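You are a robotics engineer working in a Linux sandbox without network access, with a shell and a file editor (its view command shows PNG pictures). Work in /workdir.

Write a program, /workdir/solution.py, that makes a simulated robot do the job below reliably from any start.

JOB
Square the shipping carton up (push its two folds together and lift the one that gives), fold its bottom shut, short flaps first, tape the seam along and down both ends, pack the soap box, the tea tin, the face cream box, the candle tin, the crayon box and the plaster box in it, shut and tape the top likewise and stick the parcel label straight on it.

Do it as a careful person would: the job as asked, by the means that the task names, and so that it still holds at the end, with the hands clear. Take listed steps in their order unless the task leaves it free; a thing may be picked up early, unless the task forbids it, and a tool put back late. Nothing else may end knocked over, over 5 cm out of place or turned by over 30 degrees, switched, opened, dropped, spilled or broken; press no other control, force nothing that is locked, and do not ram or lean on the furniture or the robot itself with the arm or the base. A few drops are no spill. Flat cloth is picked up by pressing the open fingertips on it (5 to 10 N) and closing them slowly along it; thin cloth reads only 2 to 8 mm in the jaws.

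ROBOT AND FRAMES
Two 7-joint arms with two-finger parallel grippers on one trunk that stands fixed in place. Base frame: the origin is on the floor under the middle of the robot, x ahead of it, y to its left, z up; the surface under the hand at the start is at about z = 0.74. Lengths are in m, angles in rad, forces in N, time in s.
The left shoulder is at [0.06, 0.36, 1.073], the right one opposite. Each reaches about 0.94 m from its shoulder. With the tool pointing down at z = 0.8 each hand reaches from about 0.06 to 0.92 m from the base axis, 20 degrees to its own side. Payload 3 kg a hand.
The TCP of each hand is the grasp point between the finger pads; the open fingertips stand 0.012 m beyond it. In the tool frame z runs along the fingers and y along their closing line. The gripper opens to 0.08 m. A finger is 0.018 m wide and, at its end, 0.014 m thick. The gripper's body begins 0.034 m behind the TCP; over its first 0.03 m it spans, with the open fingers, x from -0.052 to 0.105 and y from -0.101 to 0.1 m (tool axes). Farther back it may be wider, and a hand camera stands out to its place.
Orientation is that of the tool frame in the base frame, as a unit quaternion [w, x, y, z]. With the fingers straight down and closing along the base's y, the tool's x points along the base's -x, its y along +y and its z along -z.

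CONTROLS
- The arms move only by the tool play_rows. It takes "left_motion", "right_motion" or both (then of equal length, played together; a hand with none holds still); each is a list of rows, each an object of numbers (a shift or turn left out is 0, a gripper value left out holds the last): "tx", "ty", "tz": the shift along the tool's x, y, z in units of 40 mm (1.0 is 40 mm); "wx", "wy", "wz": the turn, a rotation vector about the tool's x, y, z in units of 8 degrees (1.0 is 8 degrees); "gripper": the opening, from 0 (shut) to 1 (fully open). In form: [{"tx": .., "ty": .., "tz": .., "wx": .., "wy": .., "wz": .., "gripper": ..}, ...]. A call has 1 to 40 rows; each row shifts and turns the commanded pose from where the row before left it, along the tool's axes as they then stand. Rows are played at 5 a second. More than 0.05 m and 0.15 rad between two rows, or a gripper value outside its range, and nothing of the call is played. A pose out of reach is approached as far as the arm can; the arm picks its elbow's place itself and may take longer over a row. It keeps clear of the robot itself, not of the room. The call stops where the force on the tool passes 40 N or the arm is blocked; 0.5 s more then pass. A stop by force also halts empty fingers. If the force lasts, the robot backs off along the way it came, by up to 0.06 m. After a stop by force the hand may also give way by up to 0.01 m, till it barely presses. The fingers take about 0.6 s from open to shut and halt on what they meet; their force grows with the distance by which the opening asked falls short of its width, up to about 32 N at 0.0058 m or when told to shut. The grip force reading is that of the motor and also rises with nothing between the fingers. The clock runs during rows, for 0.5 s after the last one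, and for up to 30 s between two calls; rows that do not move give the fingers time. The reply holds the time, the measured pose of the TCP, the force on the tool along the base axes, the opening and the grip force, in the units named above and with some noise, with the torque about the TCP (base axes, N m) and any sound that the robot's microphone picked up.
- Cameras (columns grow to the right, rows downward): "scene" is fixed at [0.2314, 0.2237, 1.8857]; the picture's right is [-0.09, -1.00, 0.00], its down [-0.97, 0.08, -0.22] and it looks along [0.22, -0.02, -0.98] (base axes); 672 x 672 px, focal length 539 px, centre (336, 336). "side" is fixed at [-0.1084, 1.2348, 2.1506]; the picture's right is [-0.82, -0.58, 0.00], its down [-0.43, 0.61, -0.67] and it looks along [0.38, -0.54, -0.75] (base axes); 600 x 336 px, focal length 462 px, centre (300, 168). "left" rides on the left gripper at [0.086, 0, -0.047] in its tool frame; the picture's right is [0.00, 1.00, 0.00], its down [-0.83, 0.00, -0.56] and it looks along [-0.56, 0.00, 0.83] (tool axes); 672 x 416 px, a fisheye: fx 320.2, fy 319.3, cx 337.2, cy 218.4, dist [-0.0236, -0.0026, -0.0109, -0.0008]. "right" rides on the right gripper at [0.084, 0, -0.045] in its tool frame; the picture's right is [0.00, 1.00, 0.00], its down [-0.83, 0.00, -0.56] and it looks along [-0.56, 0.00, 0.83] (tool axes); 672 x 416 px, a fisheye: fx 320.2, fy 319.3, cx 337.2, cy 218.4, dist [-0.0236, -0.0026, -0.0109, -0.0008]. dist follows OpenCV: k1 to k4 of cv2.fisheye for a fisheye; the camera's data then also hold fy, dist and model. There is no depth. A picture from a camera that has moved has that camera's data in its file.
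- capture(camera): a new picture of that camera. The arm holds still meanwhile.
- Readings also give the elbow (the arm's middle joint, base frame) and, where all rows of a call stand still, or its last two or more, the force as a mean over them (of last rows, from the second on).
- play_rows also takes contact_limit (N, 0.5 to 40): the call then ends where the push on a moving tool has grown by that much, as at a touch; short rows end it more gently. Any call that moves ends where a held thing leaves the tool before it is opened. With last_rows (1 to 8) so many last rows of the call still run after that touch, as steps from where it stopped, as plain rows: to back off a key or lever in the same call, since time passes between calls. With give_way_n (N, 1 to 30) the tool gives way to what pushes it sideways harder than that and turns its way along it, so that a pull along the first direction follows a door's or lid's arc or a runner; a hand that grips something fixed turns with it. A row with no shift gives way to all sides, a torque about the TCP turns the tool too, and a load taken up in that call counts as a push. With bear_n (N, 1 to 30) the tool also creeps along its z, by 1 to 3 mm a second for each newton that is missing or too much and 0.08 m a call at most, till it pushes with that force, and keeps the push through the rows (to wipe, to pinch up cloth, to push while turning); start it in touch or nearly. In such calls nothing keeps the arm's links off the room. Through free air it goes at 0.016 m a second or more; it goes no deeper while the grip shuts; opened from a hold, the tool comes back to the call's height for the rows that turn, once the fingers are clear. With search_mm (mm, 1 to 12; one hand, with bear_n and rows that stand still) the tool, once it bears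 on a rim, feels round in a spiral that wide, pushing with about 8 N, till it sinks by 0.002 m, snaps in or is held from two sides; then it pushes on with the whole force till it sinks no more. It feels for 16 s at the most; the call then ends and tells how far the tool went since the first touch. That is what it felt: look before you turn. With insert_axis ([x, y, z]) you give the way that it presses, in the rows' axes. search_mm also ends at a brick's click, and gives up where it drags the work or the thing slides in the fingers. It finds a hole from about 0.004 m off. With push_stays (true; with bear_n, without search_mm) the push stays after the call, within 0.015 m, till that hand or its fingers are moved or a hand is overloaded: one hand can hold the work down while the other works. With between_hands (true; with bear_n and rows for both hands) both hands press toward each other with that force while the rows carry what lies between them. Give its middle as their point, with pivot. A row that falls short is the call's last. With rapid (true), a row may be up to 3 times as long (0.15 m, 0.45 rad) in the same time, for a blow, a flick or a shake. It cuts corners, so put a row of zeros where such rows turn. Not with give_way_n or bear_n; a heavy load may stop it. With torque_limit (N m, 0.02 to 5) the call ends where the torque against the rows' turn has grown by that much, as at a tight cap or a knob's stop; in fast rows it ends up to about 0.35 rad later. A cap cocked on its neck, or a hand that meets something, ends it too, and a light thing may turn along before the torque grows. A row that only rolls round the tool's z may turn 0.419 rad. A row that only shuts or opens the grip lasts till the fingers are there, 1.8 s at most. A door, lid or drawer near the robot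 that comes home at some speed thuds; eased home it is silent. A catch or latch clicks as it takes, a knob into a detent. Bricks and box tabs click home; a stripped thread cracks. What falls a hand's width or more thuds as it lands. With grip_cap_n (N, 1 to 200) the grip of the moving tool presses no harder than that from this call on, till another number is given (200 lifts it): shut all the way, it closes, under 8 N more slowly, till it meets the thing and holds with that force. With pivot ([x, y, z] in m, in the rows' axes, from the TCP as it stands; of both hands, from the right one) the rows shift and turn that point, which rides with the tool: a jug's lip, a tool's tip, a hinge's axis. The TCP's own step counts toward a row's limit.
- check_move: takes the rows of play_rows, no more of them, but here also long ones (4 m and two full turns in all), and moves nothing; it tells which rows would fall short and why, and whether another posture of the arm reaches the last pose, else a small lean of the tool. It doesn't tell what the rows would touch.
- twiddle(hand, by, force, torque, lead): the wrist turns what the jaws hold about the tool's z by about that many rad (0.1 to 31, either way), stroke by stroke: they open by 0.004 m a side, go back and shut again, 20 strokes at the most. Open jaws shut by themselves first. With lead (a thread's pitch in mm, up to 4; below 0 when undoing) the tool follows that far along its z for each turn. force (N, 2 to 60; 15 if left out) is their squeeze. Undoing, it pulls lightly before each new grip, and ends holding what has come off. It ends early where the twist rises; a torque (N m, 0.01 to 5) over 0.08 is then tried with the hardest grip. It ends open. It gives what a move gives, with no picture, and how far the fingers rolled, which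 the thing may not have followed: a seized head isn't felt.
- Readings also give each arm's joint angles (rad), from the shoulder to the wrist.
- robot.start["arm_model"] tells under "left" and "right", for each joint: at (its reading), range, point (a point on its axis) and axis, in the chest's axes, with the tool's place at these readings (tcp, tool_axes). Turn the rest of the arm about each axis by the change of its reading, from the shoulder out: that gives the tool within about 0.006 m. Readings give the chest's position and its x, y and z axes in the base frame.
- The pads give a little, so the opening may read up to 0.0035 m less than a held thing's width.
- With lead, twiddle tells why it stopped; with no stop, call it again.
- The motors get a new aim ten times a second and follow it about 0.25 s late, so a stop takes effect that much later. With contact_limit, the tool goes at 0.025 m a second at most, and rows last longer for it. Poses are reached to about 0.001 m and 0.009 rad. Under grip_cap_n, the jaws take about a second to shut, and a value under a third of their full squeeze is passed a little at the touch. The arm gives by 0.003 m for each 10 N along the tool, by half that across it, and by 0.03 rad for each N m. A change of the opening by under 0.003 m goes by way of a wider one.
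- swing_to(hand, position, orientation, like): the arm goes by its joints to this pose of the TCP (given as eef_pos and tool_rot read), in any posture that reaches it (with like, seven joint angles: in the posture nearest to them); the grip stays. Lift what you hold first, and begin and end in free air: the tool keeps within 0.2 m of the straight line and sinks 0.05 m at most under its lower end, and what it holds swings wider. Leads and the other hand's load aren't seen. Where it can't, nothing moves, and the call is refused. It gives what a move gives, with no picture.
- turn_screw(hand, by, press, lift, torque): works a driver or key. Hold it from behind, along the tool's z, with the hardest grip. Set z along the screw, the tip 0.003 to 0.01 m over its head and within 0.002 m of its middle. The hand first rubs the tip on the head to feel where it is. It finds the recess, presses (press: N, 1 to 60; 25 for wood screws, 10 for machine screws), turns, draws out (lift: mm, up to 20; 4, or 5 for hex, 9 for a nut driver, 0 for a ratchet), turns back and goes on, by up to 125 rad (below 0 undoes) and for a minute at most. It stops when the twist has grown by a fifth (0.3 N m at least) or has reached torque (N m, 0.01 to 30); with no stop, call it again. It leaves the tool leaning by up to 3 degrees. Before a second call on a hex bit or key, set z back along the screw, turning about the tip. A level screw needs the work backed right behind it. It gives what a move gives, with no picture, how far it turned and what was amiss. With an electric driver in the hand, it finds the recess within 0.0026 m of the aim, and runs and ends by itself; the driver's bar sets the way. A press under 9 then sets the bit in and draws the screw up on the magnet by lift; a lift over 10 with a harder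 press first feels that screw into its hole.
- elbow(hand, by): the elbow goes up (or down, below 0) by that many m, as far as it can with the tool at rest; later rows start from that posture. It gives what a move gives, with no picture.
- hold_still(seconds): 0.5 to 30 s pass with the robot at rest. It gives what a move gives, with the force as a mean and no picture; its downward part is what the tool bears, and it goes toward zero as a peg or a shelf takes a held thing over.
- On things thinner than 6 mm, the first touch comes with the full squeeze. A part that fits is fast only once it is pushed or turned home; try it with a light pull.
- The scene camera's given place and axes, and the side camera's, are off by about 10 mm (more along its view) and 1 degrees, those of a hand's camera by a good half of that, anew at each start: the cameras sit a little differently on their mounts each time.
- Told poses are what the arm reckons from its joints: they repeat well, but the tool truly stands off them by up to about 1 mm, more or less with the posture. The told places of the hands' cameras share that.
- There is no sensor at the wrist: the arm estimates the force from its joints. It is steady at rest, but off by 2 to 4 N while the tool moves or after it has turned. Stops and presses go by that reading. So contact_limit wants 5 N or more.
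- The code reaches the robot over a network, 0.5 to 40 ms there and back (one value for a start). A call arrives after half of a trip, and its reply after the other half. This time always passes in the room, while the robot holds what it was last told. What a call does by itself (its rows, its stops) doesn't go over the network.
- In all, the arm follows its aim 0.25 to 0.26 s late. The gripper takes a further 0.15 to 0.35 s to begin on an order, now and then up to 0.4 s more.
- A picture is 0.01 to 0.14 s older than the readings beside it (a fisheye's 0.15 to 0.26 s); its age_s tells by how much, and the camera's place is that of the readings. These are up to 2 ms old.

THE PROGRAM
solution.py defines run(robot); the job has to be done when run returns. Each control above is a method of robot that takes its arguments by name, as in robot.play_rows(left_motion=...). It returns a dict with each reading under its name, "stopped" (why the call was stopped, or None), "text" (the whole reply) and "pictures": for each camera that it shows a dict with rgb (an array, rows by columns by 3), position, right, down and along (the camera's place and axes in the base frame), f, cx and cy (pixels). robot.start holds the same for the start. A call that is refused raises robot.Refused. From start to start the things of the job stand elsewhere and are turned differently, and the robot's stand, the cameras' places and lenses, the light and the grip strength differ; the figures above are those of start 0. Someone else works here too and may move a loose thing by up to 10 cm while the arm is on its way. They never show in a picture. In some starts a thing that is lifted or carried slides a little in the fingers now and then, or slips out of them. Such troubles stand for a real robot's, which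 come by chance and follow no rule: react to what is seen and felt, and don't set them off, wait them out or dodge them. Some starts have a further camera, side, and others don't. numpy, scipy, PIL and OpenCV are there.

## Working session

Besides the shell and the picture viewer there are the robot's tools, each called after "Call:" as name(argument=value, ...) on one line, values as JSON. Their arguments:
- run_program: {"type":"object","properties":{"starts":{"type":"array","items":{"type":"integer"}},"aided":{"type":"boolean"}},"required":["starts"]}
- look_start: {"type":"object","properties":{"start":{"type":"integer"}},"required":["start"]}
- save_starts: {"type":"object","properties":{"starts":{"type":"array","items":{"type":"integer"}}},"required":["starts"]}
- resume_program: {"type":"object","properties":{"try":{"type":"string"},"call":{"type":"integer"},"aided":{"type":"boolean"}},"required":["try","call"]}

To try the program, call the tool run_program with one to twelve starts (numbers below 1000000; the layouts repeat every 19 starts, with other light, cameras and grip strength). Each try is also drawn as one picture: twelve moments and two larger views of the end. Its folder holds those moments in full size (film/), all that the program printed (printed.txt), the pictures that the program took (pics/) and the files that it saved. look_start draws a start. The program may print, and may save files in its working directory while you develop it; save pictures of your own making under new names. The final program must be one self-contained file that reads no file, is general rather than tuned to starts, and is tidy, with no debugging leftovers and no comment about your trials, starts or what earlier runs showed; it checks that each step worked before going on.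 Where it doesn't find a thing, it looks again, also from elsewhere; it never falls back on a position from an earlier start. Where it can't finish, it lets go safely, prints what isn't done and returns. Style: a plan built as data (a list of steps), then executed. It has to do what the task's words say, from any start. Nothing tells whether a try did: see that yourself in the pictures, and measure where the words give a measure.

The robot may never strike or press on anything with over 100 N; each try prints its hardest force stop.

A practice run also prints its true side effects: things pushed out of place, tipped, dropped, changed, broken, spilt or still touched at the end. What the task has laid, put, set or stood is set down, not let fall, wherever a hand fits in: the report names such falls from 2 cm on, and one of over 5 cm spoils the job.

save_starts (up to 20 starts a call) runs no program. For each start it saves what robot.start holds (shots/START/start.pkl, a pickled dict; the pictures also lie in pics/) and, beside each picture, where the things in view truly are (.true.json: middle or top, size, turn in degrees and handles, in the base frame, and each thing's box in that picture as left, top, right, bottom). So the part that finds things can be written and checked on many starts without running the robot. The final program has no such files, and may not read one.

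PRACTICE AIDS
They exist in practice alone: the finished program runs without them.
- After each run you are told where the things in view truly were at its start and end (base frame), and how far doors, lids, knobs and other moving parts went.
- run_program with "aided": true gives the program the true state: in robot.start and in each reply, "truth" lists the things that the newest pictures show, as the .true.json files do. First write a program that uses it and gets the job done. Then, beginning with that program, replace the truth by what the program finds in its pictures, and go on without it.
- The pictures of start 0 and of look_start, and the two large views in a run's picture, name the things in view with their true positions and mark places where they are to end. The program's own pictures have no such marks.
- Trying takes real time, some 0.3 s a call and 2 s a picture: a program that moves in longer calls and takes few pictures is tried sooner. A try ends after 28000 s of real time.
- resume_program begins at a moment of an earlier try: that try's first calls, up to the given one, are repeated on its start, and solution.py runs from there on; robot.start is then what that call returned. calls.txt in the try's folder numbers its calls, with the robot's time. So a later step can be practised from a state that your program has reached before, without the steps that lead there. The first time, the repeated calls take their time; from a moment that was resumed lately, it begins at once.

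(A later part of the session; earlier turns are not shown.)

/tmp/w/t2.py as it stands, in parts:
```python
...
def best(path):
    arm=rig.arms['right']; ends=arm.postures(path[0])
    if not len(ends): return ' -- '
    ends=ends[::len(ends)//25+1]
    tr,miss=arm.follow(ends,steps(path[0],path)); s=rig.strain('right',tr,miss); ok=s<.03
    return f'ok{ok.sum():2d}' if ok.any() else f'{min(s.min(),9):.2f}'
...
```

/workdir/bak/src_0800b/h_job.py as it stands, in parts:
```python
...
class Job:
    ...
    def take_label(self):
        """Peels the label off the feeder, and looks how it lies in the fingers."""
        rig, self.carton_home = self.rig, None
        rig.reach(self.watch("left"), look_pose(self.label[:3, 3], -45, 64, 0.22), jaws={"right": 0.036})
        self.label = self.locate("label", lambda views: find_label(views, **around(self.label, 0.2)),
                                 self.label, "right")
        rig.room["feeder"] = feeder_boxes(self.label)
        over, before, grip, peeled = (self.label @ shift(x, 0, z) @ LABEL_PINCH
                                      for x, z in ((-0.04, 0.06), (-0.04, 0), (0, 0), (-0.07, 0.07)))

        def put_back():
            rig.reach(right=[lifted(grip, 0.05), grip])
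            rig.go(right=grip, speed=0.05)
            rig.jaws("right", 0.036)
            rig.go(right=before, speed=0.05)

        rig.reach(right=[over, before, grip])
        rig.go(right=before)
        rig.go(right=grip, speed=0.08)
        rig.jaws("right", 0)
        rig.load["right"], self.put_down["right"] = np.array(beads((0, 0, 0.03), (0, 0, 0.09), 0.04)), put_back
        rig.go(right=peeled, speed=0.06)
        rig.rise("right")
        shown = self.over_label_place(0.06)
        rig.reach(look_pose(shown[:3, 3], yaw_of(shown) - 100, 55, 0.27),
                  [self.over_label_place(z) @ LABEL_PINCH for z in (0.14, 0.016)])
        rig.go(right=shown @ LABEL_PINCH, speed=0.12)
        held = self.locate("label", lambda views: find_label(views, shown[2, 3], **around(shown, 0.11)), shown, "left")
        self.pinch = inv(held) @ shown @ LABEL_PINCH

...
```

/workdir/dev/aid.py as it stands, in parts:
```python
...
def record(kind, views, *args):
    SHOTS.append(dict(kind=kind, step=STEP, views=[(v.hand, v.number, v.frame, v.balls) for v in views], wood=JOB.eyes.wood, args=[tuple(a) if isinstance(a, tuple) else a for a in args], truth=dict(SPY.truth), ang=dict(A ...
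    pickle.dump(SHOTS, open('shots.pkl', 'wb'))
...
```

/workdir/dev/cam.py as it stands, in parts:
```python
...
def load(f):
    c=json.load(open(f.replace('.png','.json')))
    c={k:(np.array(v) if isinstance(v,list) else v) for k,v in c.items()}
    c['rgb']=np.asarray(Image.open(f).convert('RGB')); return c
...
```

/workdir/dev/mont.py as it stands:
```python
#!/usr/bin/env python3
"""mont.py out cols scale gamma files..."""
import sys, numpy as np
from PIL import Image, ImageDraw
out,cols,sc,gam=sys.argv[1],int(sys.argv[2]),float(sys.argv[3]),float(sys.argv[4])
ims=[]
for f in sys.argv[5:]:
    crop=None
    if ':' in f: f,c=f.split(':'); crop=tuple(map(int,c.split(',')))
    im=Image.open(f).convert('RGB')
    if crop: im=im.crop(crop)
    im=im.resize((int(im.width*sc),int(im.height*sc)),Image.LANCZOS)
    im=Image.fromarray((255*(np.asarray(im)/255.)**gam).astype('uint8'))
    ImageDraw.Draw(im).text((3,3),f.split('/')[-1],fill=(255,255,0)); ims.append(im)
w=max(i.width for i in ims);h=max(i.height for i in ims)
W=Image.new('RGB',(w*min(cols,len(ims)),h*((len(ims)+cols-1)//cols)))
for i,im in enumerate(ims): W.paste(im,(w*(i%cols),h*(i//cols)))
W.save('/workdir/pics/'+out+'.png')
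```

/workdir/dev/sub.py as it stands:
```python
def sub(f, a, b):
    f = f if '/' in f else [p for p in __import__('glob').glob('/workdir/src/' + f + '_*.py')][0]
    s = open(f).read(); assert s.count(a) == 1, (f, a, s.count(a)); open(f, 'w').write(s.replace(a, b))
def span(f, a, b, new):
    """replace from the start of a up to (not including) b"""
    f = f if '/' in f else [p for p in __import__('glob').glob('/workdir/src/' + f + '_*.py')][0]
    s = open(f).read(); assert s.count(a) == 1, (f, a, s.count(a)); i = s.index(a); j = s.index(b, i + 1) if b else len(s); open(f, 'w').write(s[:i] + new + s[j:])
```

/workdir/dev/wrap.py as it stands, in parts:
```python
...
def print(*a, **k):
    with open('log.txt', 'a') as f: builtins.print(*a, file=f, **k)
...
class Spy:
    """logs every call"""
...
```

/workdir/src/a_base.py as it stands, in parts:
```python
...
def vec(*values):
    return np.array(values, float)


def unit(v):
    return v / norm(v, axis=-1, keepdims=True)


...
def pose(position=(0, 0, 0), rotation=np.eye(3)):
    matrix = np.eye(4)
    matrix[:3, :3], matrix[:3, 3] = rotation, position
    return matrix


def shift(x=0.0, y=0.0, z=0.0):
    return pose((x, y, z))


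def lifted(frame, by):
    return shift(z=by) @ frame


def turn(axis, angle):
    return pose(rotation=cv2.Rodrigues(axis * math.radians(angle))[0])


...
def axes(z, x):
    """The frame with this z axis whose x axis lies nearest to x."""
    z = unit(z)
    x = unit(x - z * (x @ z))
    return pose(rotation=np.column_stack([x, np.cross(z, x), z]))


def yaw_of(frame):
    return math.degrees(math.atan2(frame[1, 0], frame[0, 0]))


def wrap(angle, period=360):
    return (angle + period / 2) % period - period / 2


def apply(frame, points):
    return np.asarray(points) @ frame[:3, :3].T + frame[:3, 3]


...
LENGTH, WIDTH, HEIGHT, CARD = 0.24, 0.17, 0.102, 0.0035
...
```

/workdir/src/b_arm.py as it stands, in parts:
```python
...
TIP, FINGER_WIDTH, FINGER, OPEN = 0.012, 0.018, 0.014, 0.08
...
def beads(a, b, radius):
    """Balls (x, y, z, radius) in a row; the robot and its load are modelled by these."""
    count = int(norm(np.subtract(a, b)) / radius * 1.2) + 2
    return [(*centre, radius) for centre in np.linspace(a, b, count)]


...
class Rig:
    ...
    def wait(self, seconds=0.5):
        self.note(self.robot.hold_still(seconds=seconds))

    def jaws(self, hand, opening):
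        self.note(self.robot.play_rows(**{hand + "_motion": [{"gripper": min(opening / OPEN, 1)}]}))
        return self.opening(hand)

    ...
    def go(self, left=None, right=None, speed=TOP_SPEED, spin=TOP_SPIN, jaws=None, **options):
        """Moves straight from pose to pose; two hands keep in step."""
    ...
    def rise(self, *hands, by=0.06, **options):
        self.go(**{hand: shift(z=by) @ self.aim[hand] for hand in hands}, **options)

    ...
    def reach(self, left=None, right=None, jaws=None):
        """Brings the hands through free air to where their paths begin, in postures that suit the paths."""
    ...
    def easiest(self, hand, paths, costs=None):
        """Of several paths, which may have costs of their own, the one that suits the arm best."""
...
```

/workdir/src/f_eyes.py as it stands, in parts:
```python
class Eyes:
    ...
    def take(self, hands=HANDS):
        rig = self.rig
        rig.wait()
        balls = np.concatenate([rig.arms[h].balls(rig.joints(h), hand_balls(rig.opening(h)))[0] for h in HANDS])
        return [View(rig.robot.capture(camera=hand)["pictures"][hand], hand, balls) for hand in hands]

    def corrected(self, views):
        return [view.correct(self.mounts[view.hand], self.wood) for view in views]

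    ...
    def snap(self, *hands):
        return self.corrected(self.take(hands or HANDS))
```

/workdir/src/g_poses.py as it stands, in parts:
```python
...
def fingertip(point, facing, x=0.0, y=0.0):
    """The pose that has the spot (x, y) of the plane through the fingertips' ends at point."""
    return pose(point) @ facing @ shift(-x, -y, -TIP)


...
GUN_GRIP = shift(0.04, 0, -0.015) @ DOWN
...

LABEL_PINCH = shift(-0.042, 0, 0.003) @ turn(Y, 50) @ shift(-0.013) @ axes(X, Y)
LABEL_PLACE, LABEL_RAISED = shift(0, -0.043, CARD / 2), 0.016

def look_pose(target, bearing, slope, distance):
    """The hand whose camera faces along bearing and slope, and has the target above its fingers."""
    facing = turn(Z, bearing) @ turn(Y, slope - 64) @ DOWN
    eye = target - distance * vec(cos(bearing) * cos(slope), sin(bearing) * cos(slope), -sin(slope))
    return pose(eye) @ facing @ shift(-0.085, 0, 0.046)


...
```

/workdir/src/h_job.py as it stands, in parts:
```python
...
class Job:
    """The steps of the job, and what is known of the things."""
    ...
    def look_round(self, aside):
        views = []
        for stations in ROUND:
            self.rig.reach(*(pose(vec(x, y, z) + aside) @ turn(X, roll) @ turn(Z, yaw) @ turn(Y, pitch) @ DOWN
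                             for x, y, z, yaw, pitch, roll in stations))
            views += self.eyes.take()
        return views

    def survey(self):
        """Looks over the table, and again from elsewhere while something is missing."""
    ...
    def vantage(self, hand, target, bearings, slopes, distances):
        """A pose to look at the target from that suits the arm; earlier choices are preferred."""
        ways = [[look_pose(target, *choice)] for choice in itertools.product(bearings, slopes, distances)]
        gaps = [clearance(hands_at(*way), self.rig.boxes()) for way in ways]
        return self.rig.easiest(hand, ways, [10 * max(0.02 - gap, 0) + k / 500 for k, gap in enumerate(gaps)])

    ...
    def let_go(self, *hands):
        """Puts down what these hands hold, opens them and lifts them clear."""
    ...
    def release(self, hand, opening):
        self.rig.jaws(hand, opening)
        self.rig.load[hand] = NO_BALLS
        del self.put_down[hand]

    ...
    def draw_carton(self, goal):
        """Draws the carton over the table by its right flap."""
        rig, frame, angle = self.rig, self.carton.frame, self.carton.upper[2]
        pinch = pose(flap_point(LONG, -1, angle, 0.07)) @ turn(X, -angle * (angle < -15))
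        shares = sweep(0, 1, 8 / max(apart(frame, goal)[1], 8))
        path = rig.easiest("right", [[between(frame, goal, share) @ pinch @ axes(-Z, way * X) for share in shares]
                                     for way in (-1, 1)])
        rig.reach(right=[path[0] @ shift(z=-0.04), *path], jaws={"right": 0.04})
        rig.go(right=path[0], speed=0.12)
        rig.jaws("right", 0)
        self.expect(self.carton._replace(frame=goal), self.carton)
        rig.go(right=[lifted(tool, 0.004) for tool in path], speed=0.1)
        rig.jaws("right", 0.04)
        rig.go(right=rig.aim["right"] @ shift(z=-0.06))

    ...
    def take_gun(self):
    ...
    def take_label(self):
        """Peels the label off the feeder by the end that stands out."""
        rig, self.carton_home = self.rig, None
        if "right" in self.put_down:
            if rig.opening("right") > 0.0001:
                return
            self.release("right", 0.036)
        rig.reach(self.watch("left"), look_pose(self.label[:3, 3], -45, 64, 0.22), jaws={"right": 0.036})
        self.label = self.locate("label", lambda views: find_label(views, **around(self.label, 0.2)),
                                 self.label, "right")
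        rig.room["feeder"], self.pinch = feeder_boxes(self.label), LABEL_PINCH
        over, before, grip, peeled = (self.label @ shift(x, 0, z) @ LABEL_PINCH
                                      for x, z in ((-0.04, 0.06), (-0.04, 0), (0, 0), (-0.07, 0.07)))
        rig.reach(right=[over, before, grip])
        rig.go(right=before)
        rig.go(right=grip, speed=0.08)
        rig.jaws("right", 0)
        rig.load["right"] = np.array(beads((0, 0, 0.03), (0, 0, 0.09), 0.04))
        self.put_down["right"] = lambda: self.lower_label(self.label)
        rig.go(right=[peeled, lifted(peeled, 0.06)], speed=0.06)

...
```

View /workdir/pics/m.png

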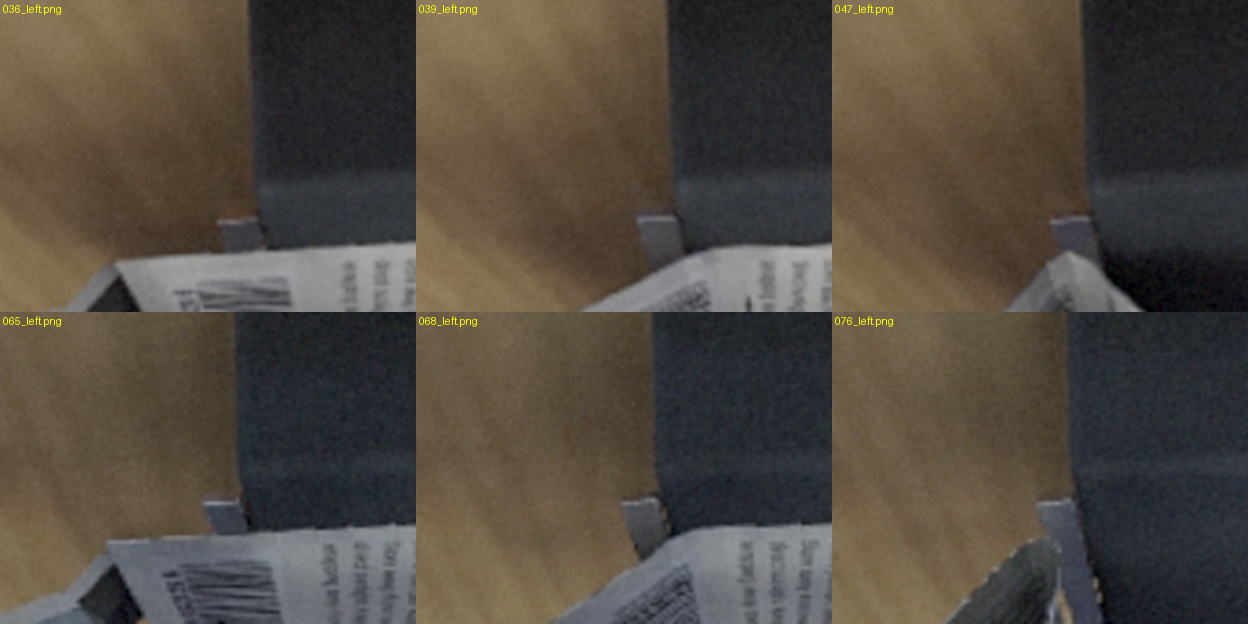

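```bash
cd /workdir && P=runs/065_start45/pics; F=($(ls $P/*left.png | tail -8)); Q=runs/065_start43/pics; G=($(ls $Q/*left.png | tail -8)); C=:210,110,450,290; python3 dev/mont.py m 3 1.8 0.6 ${F[1]}$C ${F[2]}$C ${F[4]}$C ${G[1]}$C ${G[2]}$C ${G[4]}$C
```

```text
(no output)
```

View /workdir/pics/m.png

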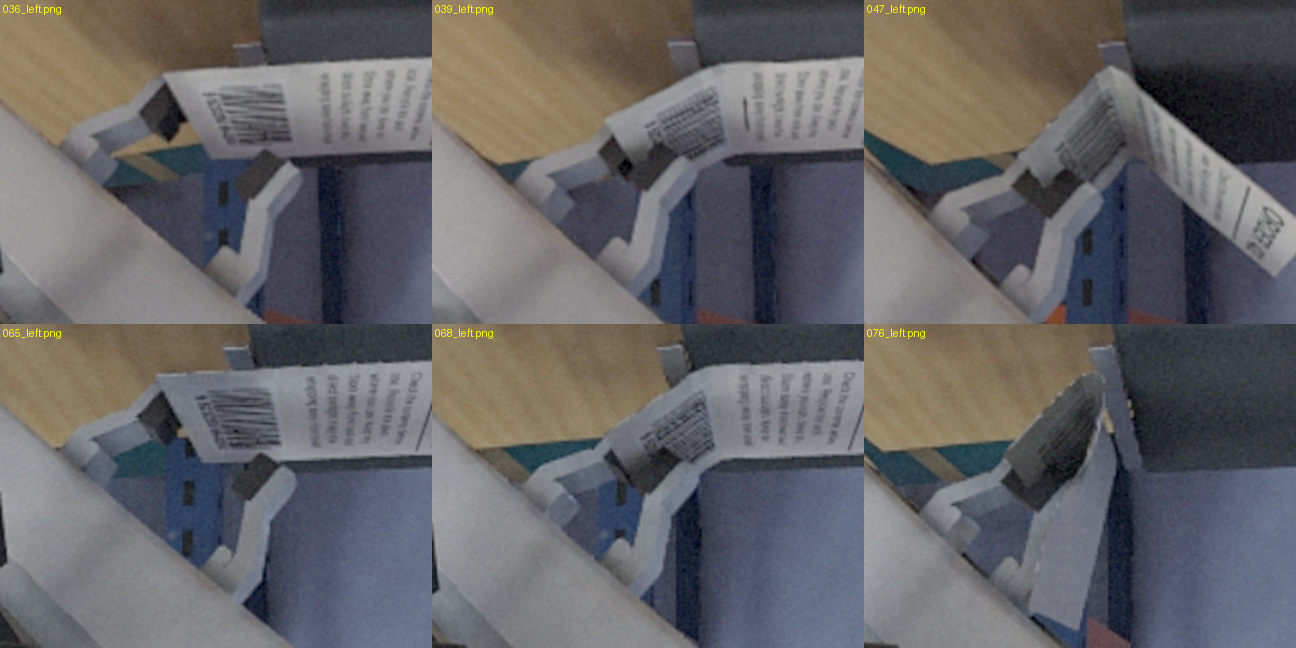

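```bash
cd /workdir && cat > /tmp/e.py <<'E'
exec(open('dev/sub.py').read())
span('g','LABEL_PINCH =','def look_pose','''
def scoop_pose(x, z, opening=0.0):
    """The right hand at the label's near end, with the tip of its lower finger's pad at (x, 0, z)."""
    return fingertip((x, 0, z), turn(Y, 50) @ axes(X, Y), y=-opening / 2)


# The lower finger lifts the label's end, so that the jaws shut clear of the feeder's lip.
LABEL_JAWS, LABEL_RAISED = 0.03, 0.016
LABEL_SCOOP = np.array([scoop_pose(x, z, LABEL_JAWS) for x, z in (
    (-0.09, 0.05), (-0.09, -0.011), (-0.051, -0.012), (-0.046, 0.004), (-0.11, 0.07), (-0.11, 0.13))])
LABEL_PINCH, LABEL_PLACE = scoop_pose(-0.038, 0.003), shift(0, -0.043, CARD / 2)


''')
span('h','''        over, before, grip, peeled = (self.label''','''        rig.jaws("right", 0)
        rig.load["right"] = np.array(beads((0, 0, 0.03)''','''        over, before, under, grip, *peeled = self.label @ LABEL_SCOOP
        rig.reach(right=[over, before, under, grip])
        rig.go(right=before)
        rig.go(right=[under, under, under, grip], speed=0.05)
''')
sub('h','rig.go(right=[peeled, lifted(peeled, 0.06)], speed=0.06)','rig.go(right=peeled, speed=0.06)')
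sub('h','self.release("right", 0.036)','self.release("right", LABEL_JAWS)')
sub('h','jaws={"right": 0.036})','jaws={"right": LABEL_JAWS})')
E
python3 /tmp/e.py; cat >> dev/aid.py <<'E'
def true_fallen(T):
    e = T['blue tape gun']; h, c = vec(*e['handles'][0]), vec(*e['centre']); best = []
    R0 = Rotation.align_vectors([c - h], [(.0935, .0175, 0)])[0]
    corners = np.array(list(itertools.product((-.06, .247), (-.045, .08), (-.029, .029))))
    for a in np.arange(0, 360, .5):
        f = pose(h, (Rotation.from_rotvec(unit(c - h) * math.radians(a)) * R0).as_matrix())
        best.append((abs(math.degrees(math.acos(np.clip(f[2, 2], -1, 1))) - e['tilt']) + abs(wrap(yaw_of(f) - e['yaw'])) + 200 * abs(apply(f, corners)[:, 2].max() - e['foot_top_z'][1]), a, f))
    return min(best)[2]
E
cat > dev/x_label.py <<'E'
def drop_gun(job, roll, height=.2):
    rig = job.rig; job.take_gun()
    p = rig.easiest('right', [[lifted(job.gun, height) @ shift(0.08, .09) @ turn(Z, yaw) @ turn(X, roll) @ GUN_GRIP] for yaw in range(-90, 31, 20)])
    rig.reach(right=p); job.release('right', OPEN); rig.go(right=rig.aim['right'] @ shift(z=-.07)); rig.wait(1.5); rig.rise('right', by=.1)
def run(robot):
    global SPY, JOB, STEP
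    SPY = Spy(robot); JOB = job = Job(SPY); STEP = 0; rig = job.rig
    job.survey()
    roll = min({.61: 90, .632: 135, .479: 110, .691: 150}.items(), key=lambda e: abs(e[0] - job.label[0, 3]))[1]
    try: drop_gun(job, roll)
    except Trouble as e: print('T', e); job.let_go('right')
    views = job.eyes.corrected(job.look_round(vec(0, 0, .06)))
    rig.reach(right=look_pose(apply(job.gun, (.1, .05, 0)), 0, 70, .3)); job.eyes.take(['right']); T = dict(SPY.truth)
    g = true_fallen(T); print(T['blue tape gun'], g.round(3))
    for b in ((0, 20, -20), (70, 50, 90), (-70, -50, -90)):
        rig.reach(right=job.vantage('right', apply(g, (.08, .01, 0)), b, (55, 68), (.28, .34))); views += job.eyes.snap('right')
    SPY.truth = T; record('fallen', views, job.table)
    rig.reach(left=job.vantage('left', apply(job.label, (-.04, 0, 0)), yaw_of(job.label) + vec(-100, -110, -90), (45, 50), (.25, .3)))
    job.watch = lambda h: rig.aim['left']; jaws = rig.jaws
    def seen_jaws(h, o):
        job.eyes.take(['left']); r = jaws(h, o); job.eyes.take(['left']); return r
    rig.jaws = seen_jaws
    job.take_label(); job.eyes.take()
E
./build dev/wrap.py dev/aid.py dev/x_label.py
```

```text
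2371 solution.py
```

Call:
run_program(starts=[45,43,38,41], aided=true)

```text
start 45: the program crashed; ended at 91 s after 73 calls; force stops 0; side effects: none; picture: runs/066_start45/film.png
truly, at the start (base frame, m): shipping carton middle [0.531, 0.157, 0.742], turned -74.0 degrees; soap box middle [0.704, 0.499, 0.758], turned -141.0 degrees; shipping carton inside top [0.488, 0.145, 0.828], turned -74.0 degrees; tea tin middle [0.623, 0.44, 0.765], turned -124.0 degrees; face cream box middle [0.543, 0.381, 0.765], turned -148.0 degrees; candle tin middle [0.653, 0.569, 0.761], turned -179.0 degrees; crayon box middle [0.573, 0.51, 0.754], turned -146.0 degrees; plaster box middle [0.492, 0.451, 0.757], turned -140.0 degrees; parcel label middle [0.61, -0.374, 0.815], turned -102.0 degrees; shipping carton back bottom flap middle [0.486, -0.032, 0.752], turned to 0.0 degrees (shut 90.0, open 0.0); shipping carton back wall middle [0.577, -0.007, 0.752], turned to 178.0 degrees (shut 90.0, open 0.0); shipping carton front bottom flap middle [0.441, 0.132, 0.742], turned to 0.0 degrees (shut 90.0, open 0.0); shipping carton left bottom flap middle [0.435, 0.167, 0.749], turned to 0.0 degrees (shut 90.0, open 0.0); shipping carton left wall middle [0.522, 0.191, 0.749], turned to 2.0 degrees (shut 90.0, open 0.0); shipping carton back top flap middle [0.667, 0.018, 0.752], turned to 0.0 degrees (shut 90.0, open 0.0); blue tape gun middle [0.542, -0.2, 0.769], turned 1.0 degrees
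truly, at the end (base frame, m): shipping carton middle [0.523, 0.173, 0.746], turned -74.0 degrees; soap box middle [0.704, 0.499, 0.758], turned -141.0 degrees; shipping carton inside top [0.482, 0.157, 0.833], turned -74.0 degrees; tea tin middle [0.623, 0.44, 0.765], turned -124.0 degrees; face cream box middle [0.543, 0.381, 0.765], turned -148.0 degrees; candle tin middle [0.653, 0.569, 0.761], turned -179.0 degrees; crayon box middle [0.573, 0.51, 0.754], turned -146.0 degrees; plaster box middle [0.492, 0.451, 0.757], turned -140.0 degrees; parcel label middle [0.61, -0.374, 0.815], turned -102.0 degrees; blue tape gun middle [0.586, -0.122, 0.792], turned -26.0 degrees; shipping carton back wall middle [0.571, 0.009, 0.75], turned to 178.0 degrees (shut 90.0, open 0.0); shipping carton back bottom flap middle [0.481, -0.017, 0.75], turned to 0.4 degrees (shut 90.0, open 0.0); shipping carton back top flap middle [0.661, 0.036, 0.75], turned to 0.3 degrees (shut 90.0, open 0.0); shipping carton front bottom flap middle [0.433, 0.147, 0.746], turned to 0.2 degrees (shut 90.0, open 0.0); shipping carton left wall middle [0.514, 0.206, 0.754], turned to 2.0 degrees (shut 90.0, open 0.0); shipping carton left bottom flap middle [0.427, 0.181, 0.754], turned to 0.2 degrees (shut 90.0, open 0.0)
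truly, parts that move: shipping carton back bottom flap turns from 90 (shut) to 0 (open) degrees: 0 at the start, 0 to 0.4 on the way, 0.4 at the end; shipping carton back wall turns from 90 (shut) to 0 (open) degrees: 178 at the start, 178 to 178 on the way, 178 at the end; shipping carton front bottom flap turns from 90 (shut) to 0 (open) degrees: 0 at the start, 0 to 0.2 on the way, 0.2 at the end; shipping carton left bottom flap turns from 90 (shut) to 0 (open) degrees: 0 at the start, 0 to 0.2 on the way, 0.2 at the end; shipping carton left wall turns from 90 (shut) to 0 (open) degrees: 2 at the start, 2 to 2 on the way, 2 at the end; shipping carton back top flap turns from 90 (shut) to 0 (open) degrees: 0 at the start, 0 to 0.4 on the way, 0.3 at the end; shipping carton left top flap turns from 90 (shut) to 0 (open) degrees: 0 at the start, 0 to 0.2 on the way, 0.2 at the end; shipping carton right bottom flap turns from 90 (shut) to 0 (open) degrees: -0 at the start, -0 to -0 on the way, -0 at the end
Traceback (most recent call last):
  File "solution.py", line 2366, in run
    rig.reach(left=job.vantage('left', apply(job.label, (-.04, 0, 0)), yaw_of(job.label) + vec(-100, -110, -90), (45, 50), (.25, .3)))
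    ~~~~~~~~~^^^^^^^^^^^^^^^^^^^^^^^^^^^^^^^^^^^^^^^^^^^^^^^^^^^^^^^^^^^^^^^^^^^^^^^^^^^^^^^^^^^^^^^^^^^^^^^^^^^^^^^^^^^^^^^^^^^^^^^^^
  File "solution.py", line 511, in reach
    raise FellShort("an arm does not get to its work")
<run_path>.FellShort: an arm does not get to its work

start 43: the program crashed; ended at 188 s after 119 calls; force stops 0; side effects: none; picture: runs/066_start43/film.png
truly, at the start (base frame, m): shipping carton middle [0.583, 0.26, 0.742], turned -90.0 degrees; soap box middle [0.706, 0.693, 0.758], turned -45.0 degrees; shipping carton inside top [0.538, 0.26, 0.828], turned -90.0 degrees; tea tin middle [0.773, 0.619, 0.765], turned -28.0 degrees; face cream box middle [0.84, 0.545, 0.765], turned -52.0 degrees; candle tin middle [0.642, 0.635, 0.761], turned -83.0 degrees; crayon box middle [0.709, 0.561, 0.754], turned -50.0 degrees; plaster box middle [0.776, 0.487, 0.757], turned -44.0 degrees; parcel label middle [0.632, -0.28, 0.815], turned -90.0 degrees; shipping carton back bottom flap middle [0.489, 0.09, 0.752], turned to 0.0 degrees (shut 90.0, open 0.0); shipping carton back wall middle [0.583, 0.09, 0.752], turned to 178.0 degrees (shut 90.0, open 0.0); blue tape gun middle [0.598, -0.125, 0.769], turned 0.0 degrees; shipping carton back top flap middle [0.677, 0.09, 0.752], turned to 0.0 degrees (shut 90.0, open 0.0); shipping carton front bottom flap middle [0.489, 0.26, 0.742], turned to 0.0 degrees (shut 90.0, open 0.0); shipping carton left bottom flap middle [0.493, 0.295, 0.749], turned to 0.0 degrees (shut 90.0, open 0.0); shipping carton left wall middle [0.583, 0.295, 0.749], turned to 2.0 degrees (shut 90.0, open 0.0)
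truly, at the end (base frame, m): soap box middle [0.706, 0.693, 0.758], turned -45.0 degrees; shipping carton inside top [0.538, 0.26, 0.828], turned -90.0 degrees; tea tin middle [0.773, 0.619, 0.765], turned -28.0 degrees; face cream box middle [0.84, 0.545, 0.765], turned -52.0 degrees; candle tin middle [0.642, 0.635, 0.761], turned -83.0 degrees; crayon box middle [0.709, 0.561, 0.754], turned -50.0 degrees; plaster box middle [0.776, 0.487, 0.757], turned -44.0 degrees; parcel label middle [0.632, -0.28, 0.815], turned -90.0 degrees; blue tape gun middle [0.597, -0.121, 0.769], turned 0.0 degrees; shipping carton back wall middle [0.583, 0.09, 0.752], turned to 178.0 degrees (shut 90.0, open 0.0); shipping carton back bottom flap middle [0.489, 0.09, 0.752], turned to 0.0 degrees (shut 90.0, open 0.0); shipping carton back top flap middle [0.677, 0.09, 0.752], turned to 0.0 degrees (shut 90.0, open 0.0); label feeder middle [0.658, -0.28, 0.777], turned -90.0 degrees; shipping carton front bottom flap middle [0.489, 0.26, 0.742], turned to 0.0 degrees (shut 90.0, open 0.0); shipping carton front top flap middle [0.677, 0.26, 0.742], turned to 0.0 degrees (shut 90.0, open 0.0); shipping carton left wall middle [0.583, 0.295, 0.749], turned to 2.0 degrees (shut 90.0, open 0.0)
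truly, parts that move: shipping carton back bottom flap turns from 90 (shut) to 0 (open) degrees: 0 at the start, 0 to 0 on the way, 0 at the end; shipping carton back wall turns from 90 (shut) to 0 (open) degrees: 178 at the start, 178 to 178 on the way, 178 at the end; shipping carton back top flap turns from 90 (shut) to 0 (open) degrees: 0 at the start, 0 to 0 on the way, 0 at the end; shipping carton front bottom flap turns from 90 (shut) to 0 (open) degrees: 0 at the start, 0 to 0 on the way, 0 at the end; shipping carton left bottom flap turns from 90 (shut) to 0 (open) degrees: 0 at the start, 0 to 0 on the way, 0 at the end; shipping carton left wall turns from 90 (shut) to 0 (open) degrees: 2 at the start, 2 to 2 on the way, 2 at the end; shipping carton left top flap turns from 90 (shut) to 0 (open) degrees: 0 at the start, 0 to 0 on the way, 0 at the end; shipping carton front top flap turns from 90 (shut) to 0 (open) degrees: 0 at the start, 0 to 0 on the way, 0 at the end
Traceback (most recent call last):
  File "solution.py", line 2366, in run
    rig.reach(left=job.vantage('left', apply(job.label, (-.04, 0, 0)), yaw_of(job.label) + vec(-100, -110, -90), (45, 50), (.25, .3)))
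    ~~~~~~~~~^^^^^^^^^^^^^^^^^^^^^^^^^^^^^^^^^^^^^^^^^^^^^^^^^^^^^^^^^^^^^^^^^^^^^^^^^^^^^^^^^^^^^^^^^^^^^^^^^^^^^^^^^^^^^^^^^^^^^^^^^
  File "solution.py", line 511, in reach
    raise FellShort("an arm does not get to its work")
<run_path>.FellShort: an arm does not get to its work

start 38: the program crashed; ended at 116 s after 82 calls; force stops 0; side effects: none; picture: runs/066_start38/film.png
truly, at the start (base frame, m): shipping carton middle [0.477, 0.24, 0.742], turned -110.0 degrees; soap box middle [0.54, 0.597, 0.758], turned 8.0 degrees; shipping carton inside top [0.435, 0.255, 0.828], turned -110.0 degrees; tea tin middle [0.64, 0.606, 0.765], turned 25.0 degrees; face cream box middle [0.739, 0.616, 0.765], turned 1.0 degrees; candle tin middle [0.548, 0.511, 0.761], turned -30.0 degrees; crayon box middle [0.648, 0.521, 0.754], turned 3.0 degrees; plaster box middle [0.747, 0.53, 0.757], turned 9.0 degrees; parcel label middle [0.479, -0.321, 0.815], turned -106.0 degrees; shipping carton back wall middle [0.419, 0.08, 0.752], turned to 178.0 degrees (shut 90.0, open 0.0); shipping carton back top flap middle [0.508, 0.048, 0.752], turned to 0.0 degrees (shut 90.0, open 0.0); shipping carton back bottom flap middle [0.331, 0.111, 0.752], turned to 0.0 degrees (shut 90.0, open 0.0); blue tape gun middle [0.472, -0.166, 0.769], turned 3.0 degrees; shipping carton left bottom flap middle [0.404, 0.303, 0.749], turned to 0.0 degrees (shut 90.0, open 0.0); picking tray middle [0.644, 0.564, 0.747], turned 5.0 degrees; shipping carton front top flap middle [0.565, 0.208, 0.742], turned to 0.0 degrees (shut 90.0, open 0.0)
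truly, at the end (base frame, m): soap box middle [0.54, 0.597, 0.758], turned 8.0 degrees; shipping carton inside top [0.435, 0.255, 0.828], turned -110.0 degrees; tea tin middle [0.64, 0.606, 0.765], turned 25.0 degrees; face cream box middle [0.739, 0.616, 0.765], turned 1.0 degrees; candle tin middle [0.548, 0.511, 0.761], turned -30.0 degrees; crayon box middle [0.648, 0.521, 0.754], turned 3.0 degrees; plaster box middle [0.747, 0.53, 0.757], turned 9.0 degrees; parcel label middle [0.479, -0.321, 0.815], turned -106.0 degrees; blue tape gun middle [0.558, -0.037, 0.827], turned 16.0 degrees; shipping carton back top flap middle [0.508, 0.048, 0.752], turned to 0.0 degrees (shut 90.0, open 0.0); shipping carton back wall middle [0.419, 0.08, 0.752], turned to 178.0 degrees (shut 90.0, open 0.0); shipping carton front top flap middle [0.565, 0.208, 0.742], turned to 0.0 degrees (shut 90.0, open 0.0); carton leaflet middle [0.821, 0.063, 0.873], turned -100.0 degrees; shipping carton back bottom flap middle [0.331, 0.111, 0.752], turned to 0.0 degrees (shut 90.0, open 0.0); shipping carton left top flap middle [0.573, 0.242, 0.749], turned to 0.0 degrees (shut 90.0, open 0.0); shipping carton left wall middle [0.488, 0.273, 0.749], turned to 2.0 degrees (shut 90.0, open 0.0)
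truly, parts that move: shipping carton back wall turns from 90 (shut) to 0 (open) degrees: 178 at the start, 178 to 178 on the way, 178 at the end; shipping carton back top flap turns from 90 (shut) to 0 (open) degrees: 0 at the start, 0 to 0 on the way, 0 at the end; shipping carton back bottom flap turns from 90 (shut) to 0 (open) degrees: 0 at the start, 0 to 0 on the way, 0 at the end; shipping carton left bottom flap turns from 90 (shut) to 0 (open) degrees: 0 at the start, 0 to 0 on the way, 0 at the end; shipping carton front top flap turns from 90 (shut) to 0 (open) degrees: 0 at the start, 0 to 0 on the way, 0 at the end; shipping carton left wall turns from 90 (shut) to 0 (open) degrees: 2 at the start, 2 to 2 on the way, 2 at the end; shipping carton front bottom flap turns from 90 (shut) to 0 (open) degrees: 0 at the start, 0 to 0 on the way, 0 at the end; shipping carton right wall turns from 90 (shut) to 0 (open) degrees: 2 at the start, 2 to 2 on the way, 2 at the end
Traceback (most recent call last):
  File "solution.py", line 2364, in run
    rig.reach(right=job.vantage('right', apply(g, (.08, .01, 0)), b, (55, 68), (.28, .34))); views += job.eyes.snap('right')
    ~~~~~~~~~^^^^^^^^^^^^^^^^^^^^^^^^^^^^^^^^^^^^^^^^^^^^^^^^^^^^^^^^^^^^^^^^^^^^^^^^^^^^^^
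  File "solution.py", line 511, in reach
    raise FellShort("an arm does not get to its work")
<run_path>.FellShort: an arm does not get to its work

start 41: the program crashed; ended at 91 s after 68 calls; force stops 0; side effects: none; picture: runs/066_start41/film.png
truly, at the start (base frame, m): shipping carton middle [0.599, 0.059, 0.742], turned -82.0 degrees; soap box middle [0.561, 0.328, 0.758], turned 59.0 degrees; shipping carton inside top [0.555, 0.052, 0.828], turned -82.0 degrees; tea tin middle [0.617, 0.41, 0.765], turned 76.0 degrees; face cream box middle [0.674, 0.493, 0.765], turned 52.0 degrees; candle tin middle [0.632, 0.279, 0.761], turned 21.0 degrees; crayon box middle [0.689, 0.362, 0.754], turned 54.0 degrees; plaster box middle [0.745, 0.444, 0.757], turned 60.0 degrees; parcel label middle [0.691, -0.481, 0.815], turned -80.0 degrees; picking tray middle [0.653, 0.386, 0.747], turned 56.0 degrees; shipping carton back bottom flap middle [0.53, -0.123, 0.752], turned to 0.0 degrees (shut 90.0, open 0.0); shipping carton front bottom flap middle [0.506, 0.045, 0.742], turned to 0.0 degrees (shut 90.0, open 0.0); shipping carton left bottom flap middle [0.505, 0.081, 0.749], turned to 0.0 degrees (shut 90.0, open 0.0); shipping carton left wall middle [0.594, 0.093, 0.749], turned to 2.0 degrees (shut 90.0, open 0.0); shipping carton back wall middle [0.623, -0.11, 0.752], turned to 178.0 degrees (shut 90.0, open 0.0); shipping carton left top flap middle [0.683, 0.106, 0.749], turned to 0.0 degrees (shut 90.0, open 0.0)
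truly, at the end (base frame, m): soap box middle [0.561, 0.328, 0.758], turned 59.0 degrees; shipping carton inside top [0.555, 0.052, 0.828], turned -82.0 degrees; tea tin middle [0.617, 0.41, 0.765], turned 76.0 degrees; face cream box middle [0.674, 0.493, 0.765], turned 52.0 degrees; candle tin middle [0.632, 0.279, 0.761], turned 21.0 degrees; crayon box middle [0.689, 0.362, 0.754], turned 54.0 degrees; plaster box middle [0.745, 0.444, 0.757], turned 60.0 degrees; parcel label middle [0.691, -0.481, 0.815], turned -80.0 degrees; blue tape gun middle [0.653, -0.302, 0.769], turned 11.0 degrees; shipping carton back wall middle [0.623, -0.11, 0.752], turned to 178.0 degrees (shut 90.0, open 0.0); shipping carton back bottom flap middle [0.53, -0.123, 0.752], turned to 0.0 degrees (shut 90.0, open 0.0); shipping carton back top flap middle [0.716, -0.097, 0.752], turned to 0.0 degrees (shut 90.0, open 0.0); label feeder middle [0.716, -0.476, 0.777], turned -80.0 degrees; shipping carton front bottom flap middle [0.506, 0.045, 0.742], turned to 0.0 degrees (shut 90.0, open 0.0); shipping carton front top flap middle [0.692, 0.072, 0.742], turned to 0.0 degrees (shut 90.0, open 0.0); shipping carton left wall middle [0.594, 0.093, 0.749], turned to 2.0 degrees (shut 90.0, open 0.0)
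truly, parts that move: shipping carton back bottom flap turns from 90 (shut) to 0 (open) degrees: 0 at the start, 0 to 0 on the way, 0 at the end; shipping carton front bottom flap turns from 90 (shut) to 0 (open) degrees: 0 at the start, 0 to 0 on the way, 0 at the end; shipping carton left bottom flap turns from 90 (shut) to 0 (open) degrees: 0 at the start, 0 to 0 on the way, 0 at the end; shipping carton left wall turns from 90 (shut) to 0 (open) degrees: 2 at the start, 2 to 2 on the way, 2 at the end; shipping carton back wall turns from 90 (shut) to 0 (open) degrees: 178 at the start, 178 to 178 on the way, 178 at the end; shipping carton left top flap turns from 90 (shut) to 0 (open) degrees: 0 at the start, 0 to 0 on the way, 0 at the end; shipping carton front top flap turns from 90 (shut) to 0 (open) degrees: 0 at the start, 0 to 0 on the way, 0 at the end; shipping carton back top flap turns from 90 (shut) to 0 (open) degrees: 0 at the start, 0 to 0 on the way, 0 at the end
Traceback (most recent call last):
  File "solution.py", line 2366, in run
    rig.reach(left=job.vantage('left', apply(job.label, (-.04, 0, 0)), yaw_of(job.label) + vec(-100, -110, -90), (45, 50), (.25, .3)))
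                   ~~~~~~~~~~~^^^^^^^^^^^^^^^^^^^^^^^^^^^^^^^^^^^^^^^^^^^^^^^^^^^^^^^^^^^^^^^^^^^^^^^^^^^^^^^^^^^^^^^^^^^^^^^^^^^^^^^
  File "solution.py", line 1477, in vantage
    return self.rig.easiest(hand, ways, [10 * max(0.02 - gap, 0) + k / 500 for k, gap in enumerate(gaps)])
           ~~~~~~~~~~~~~~~~^^^^^^^^^^^^^^^^^^^^^^^^^^^^^^^^^^^^^^^^^^^^^^^^^^^^^^^^^^^^^^^^^^^^^^^^^^^^^^^
  File "solution.py", line 584, in easiest
    raise Trouble(f"the {hand} arm does not reach")
<run_path>.Trouble: the left arm does not reach
```

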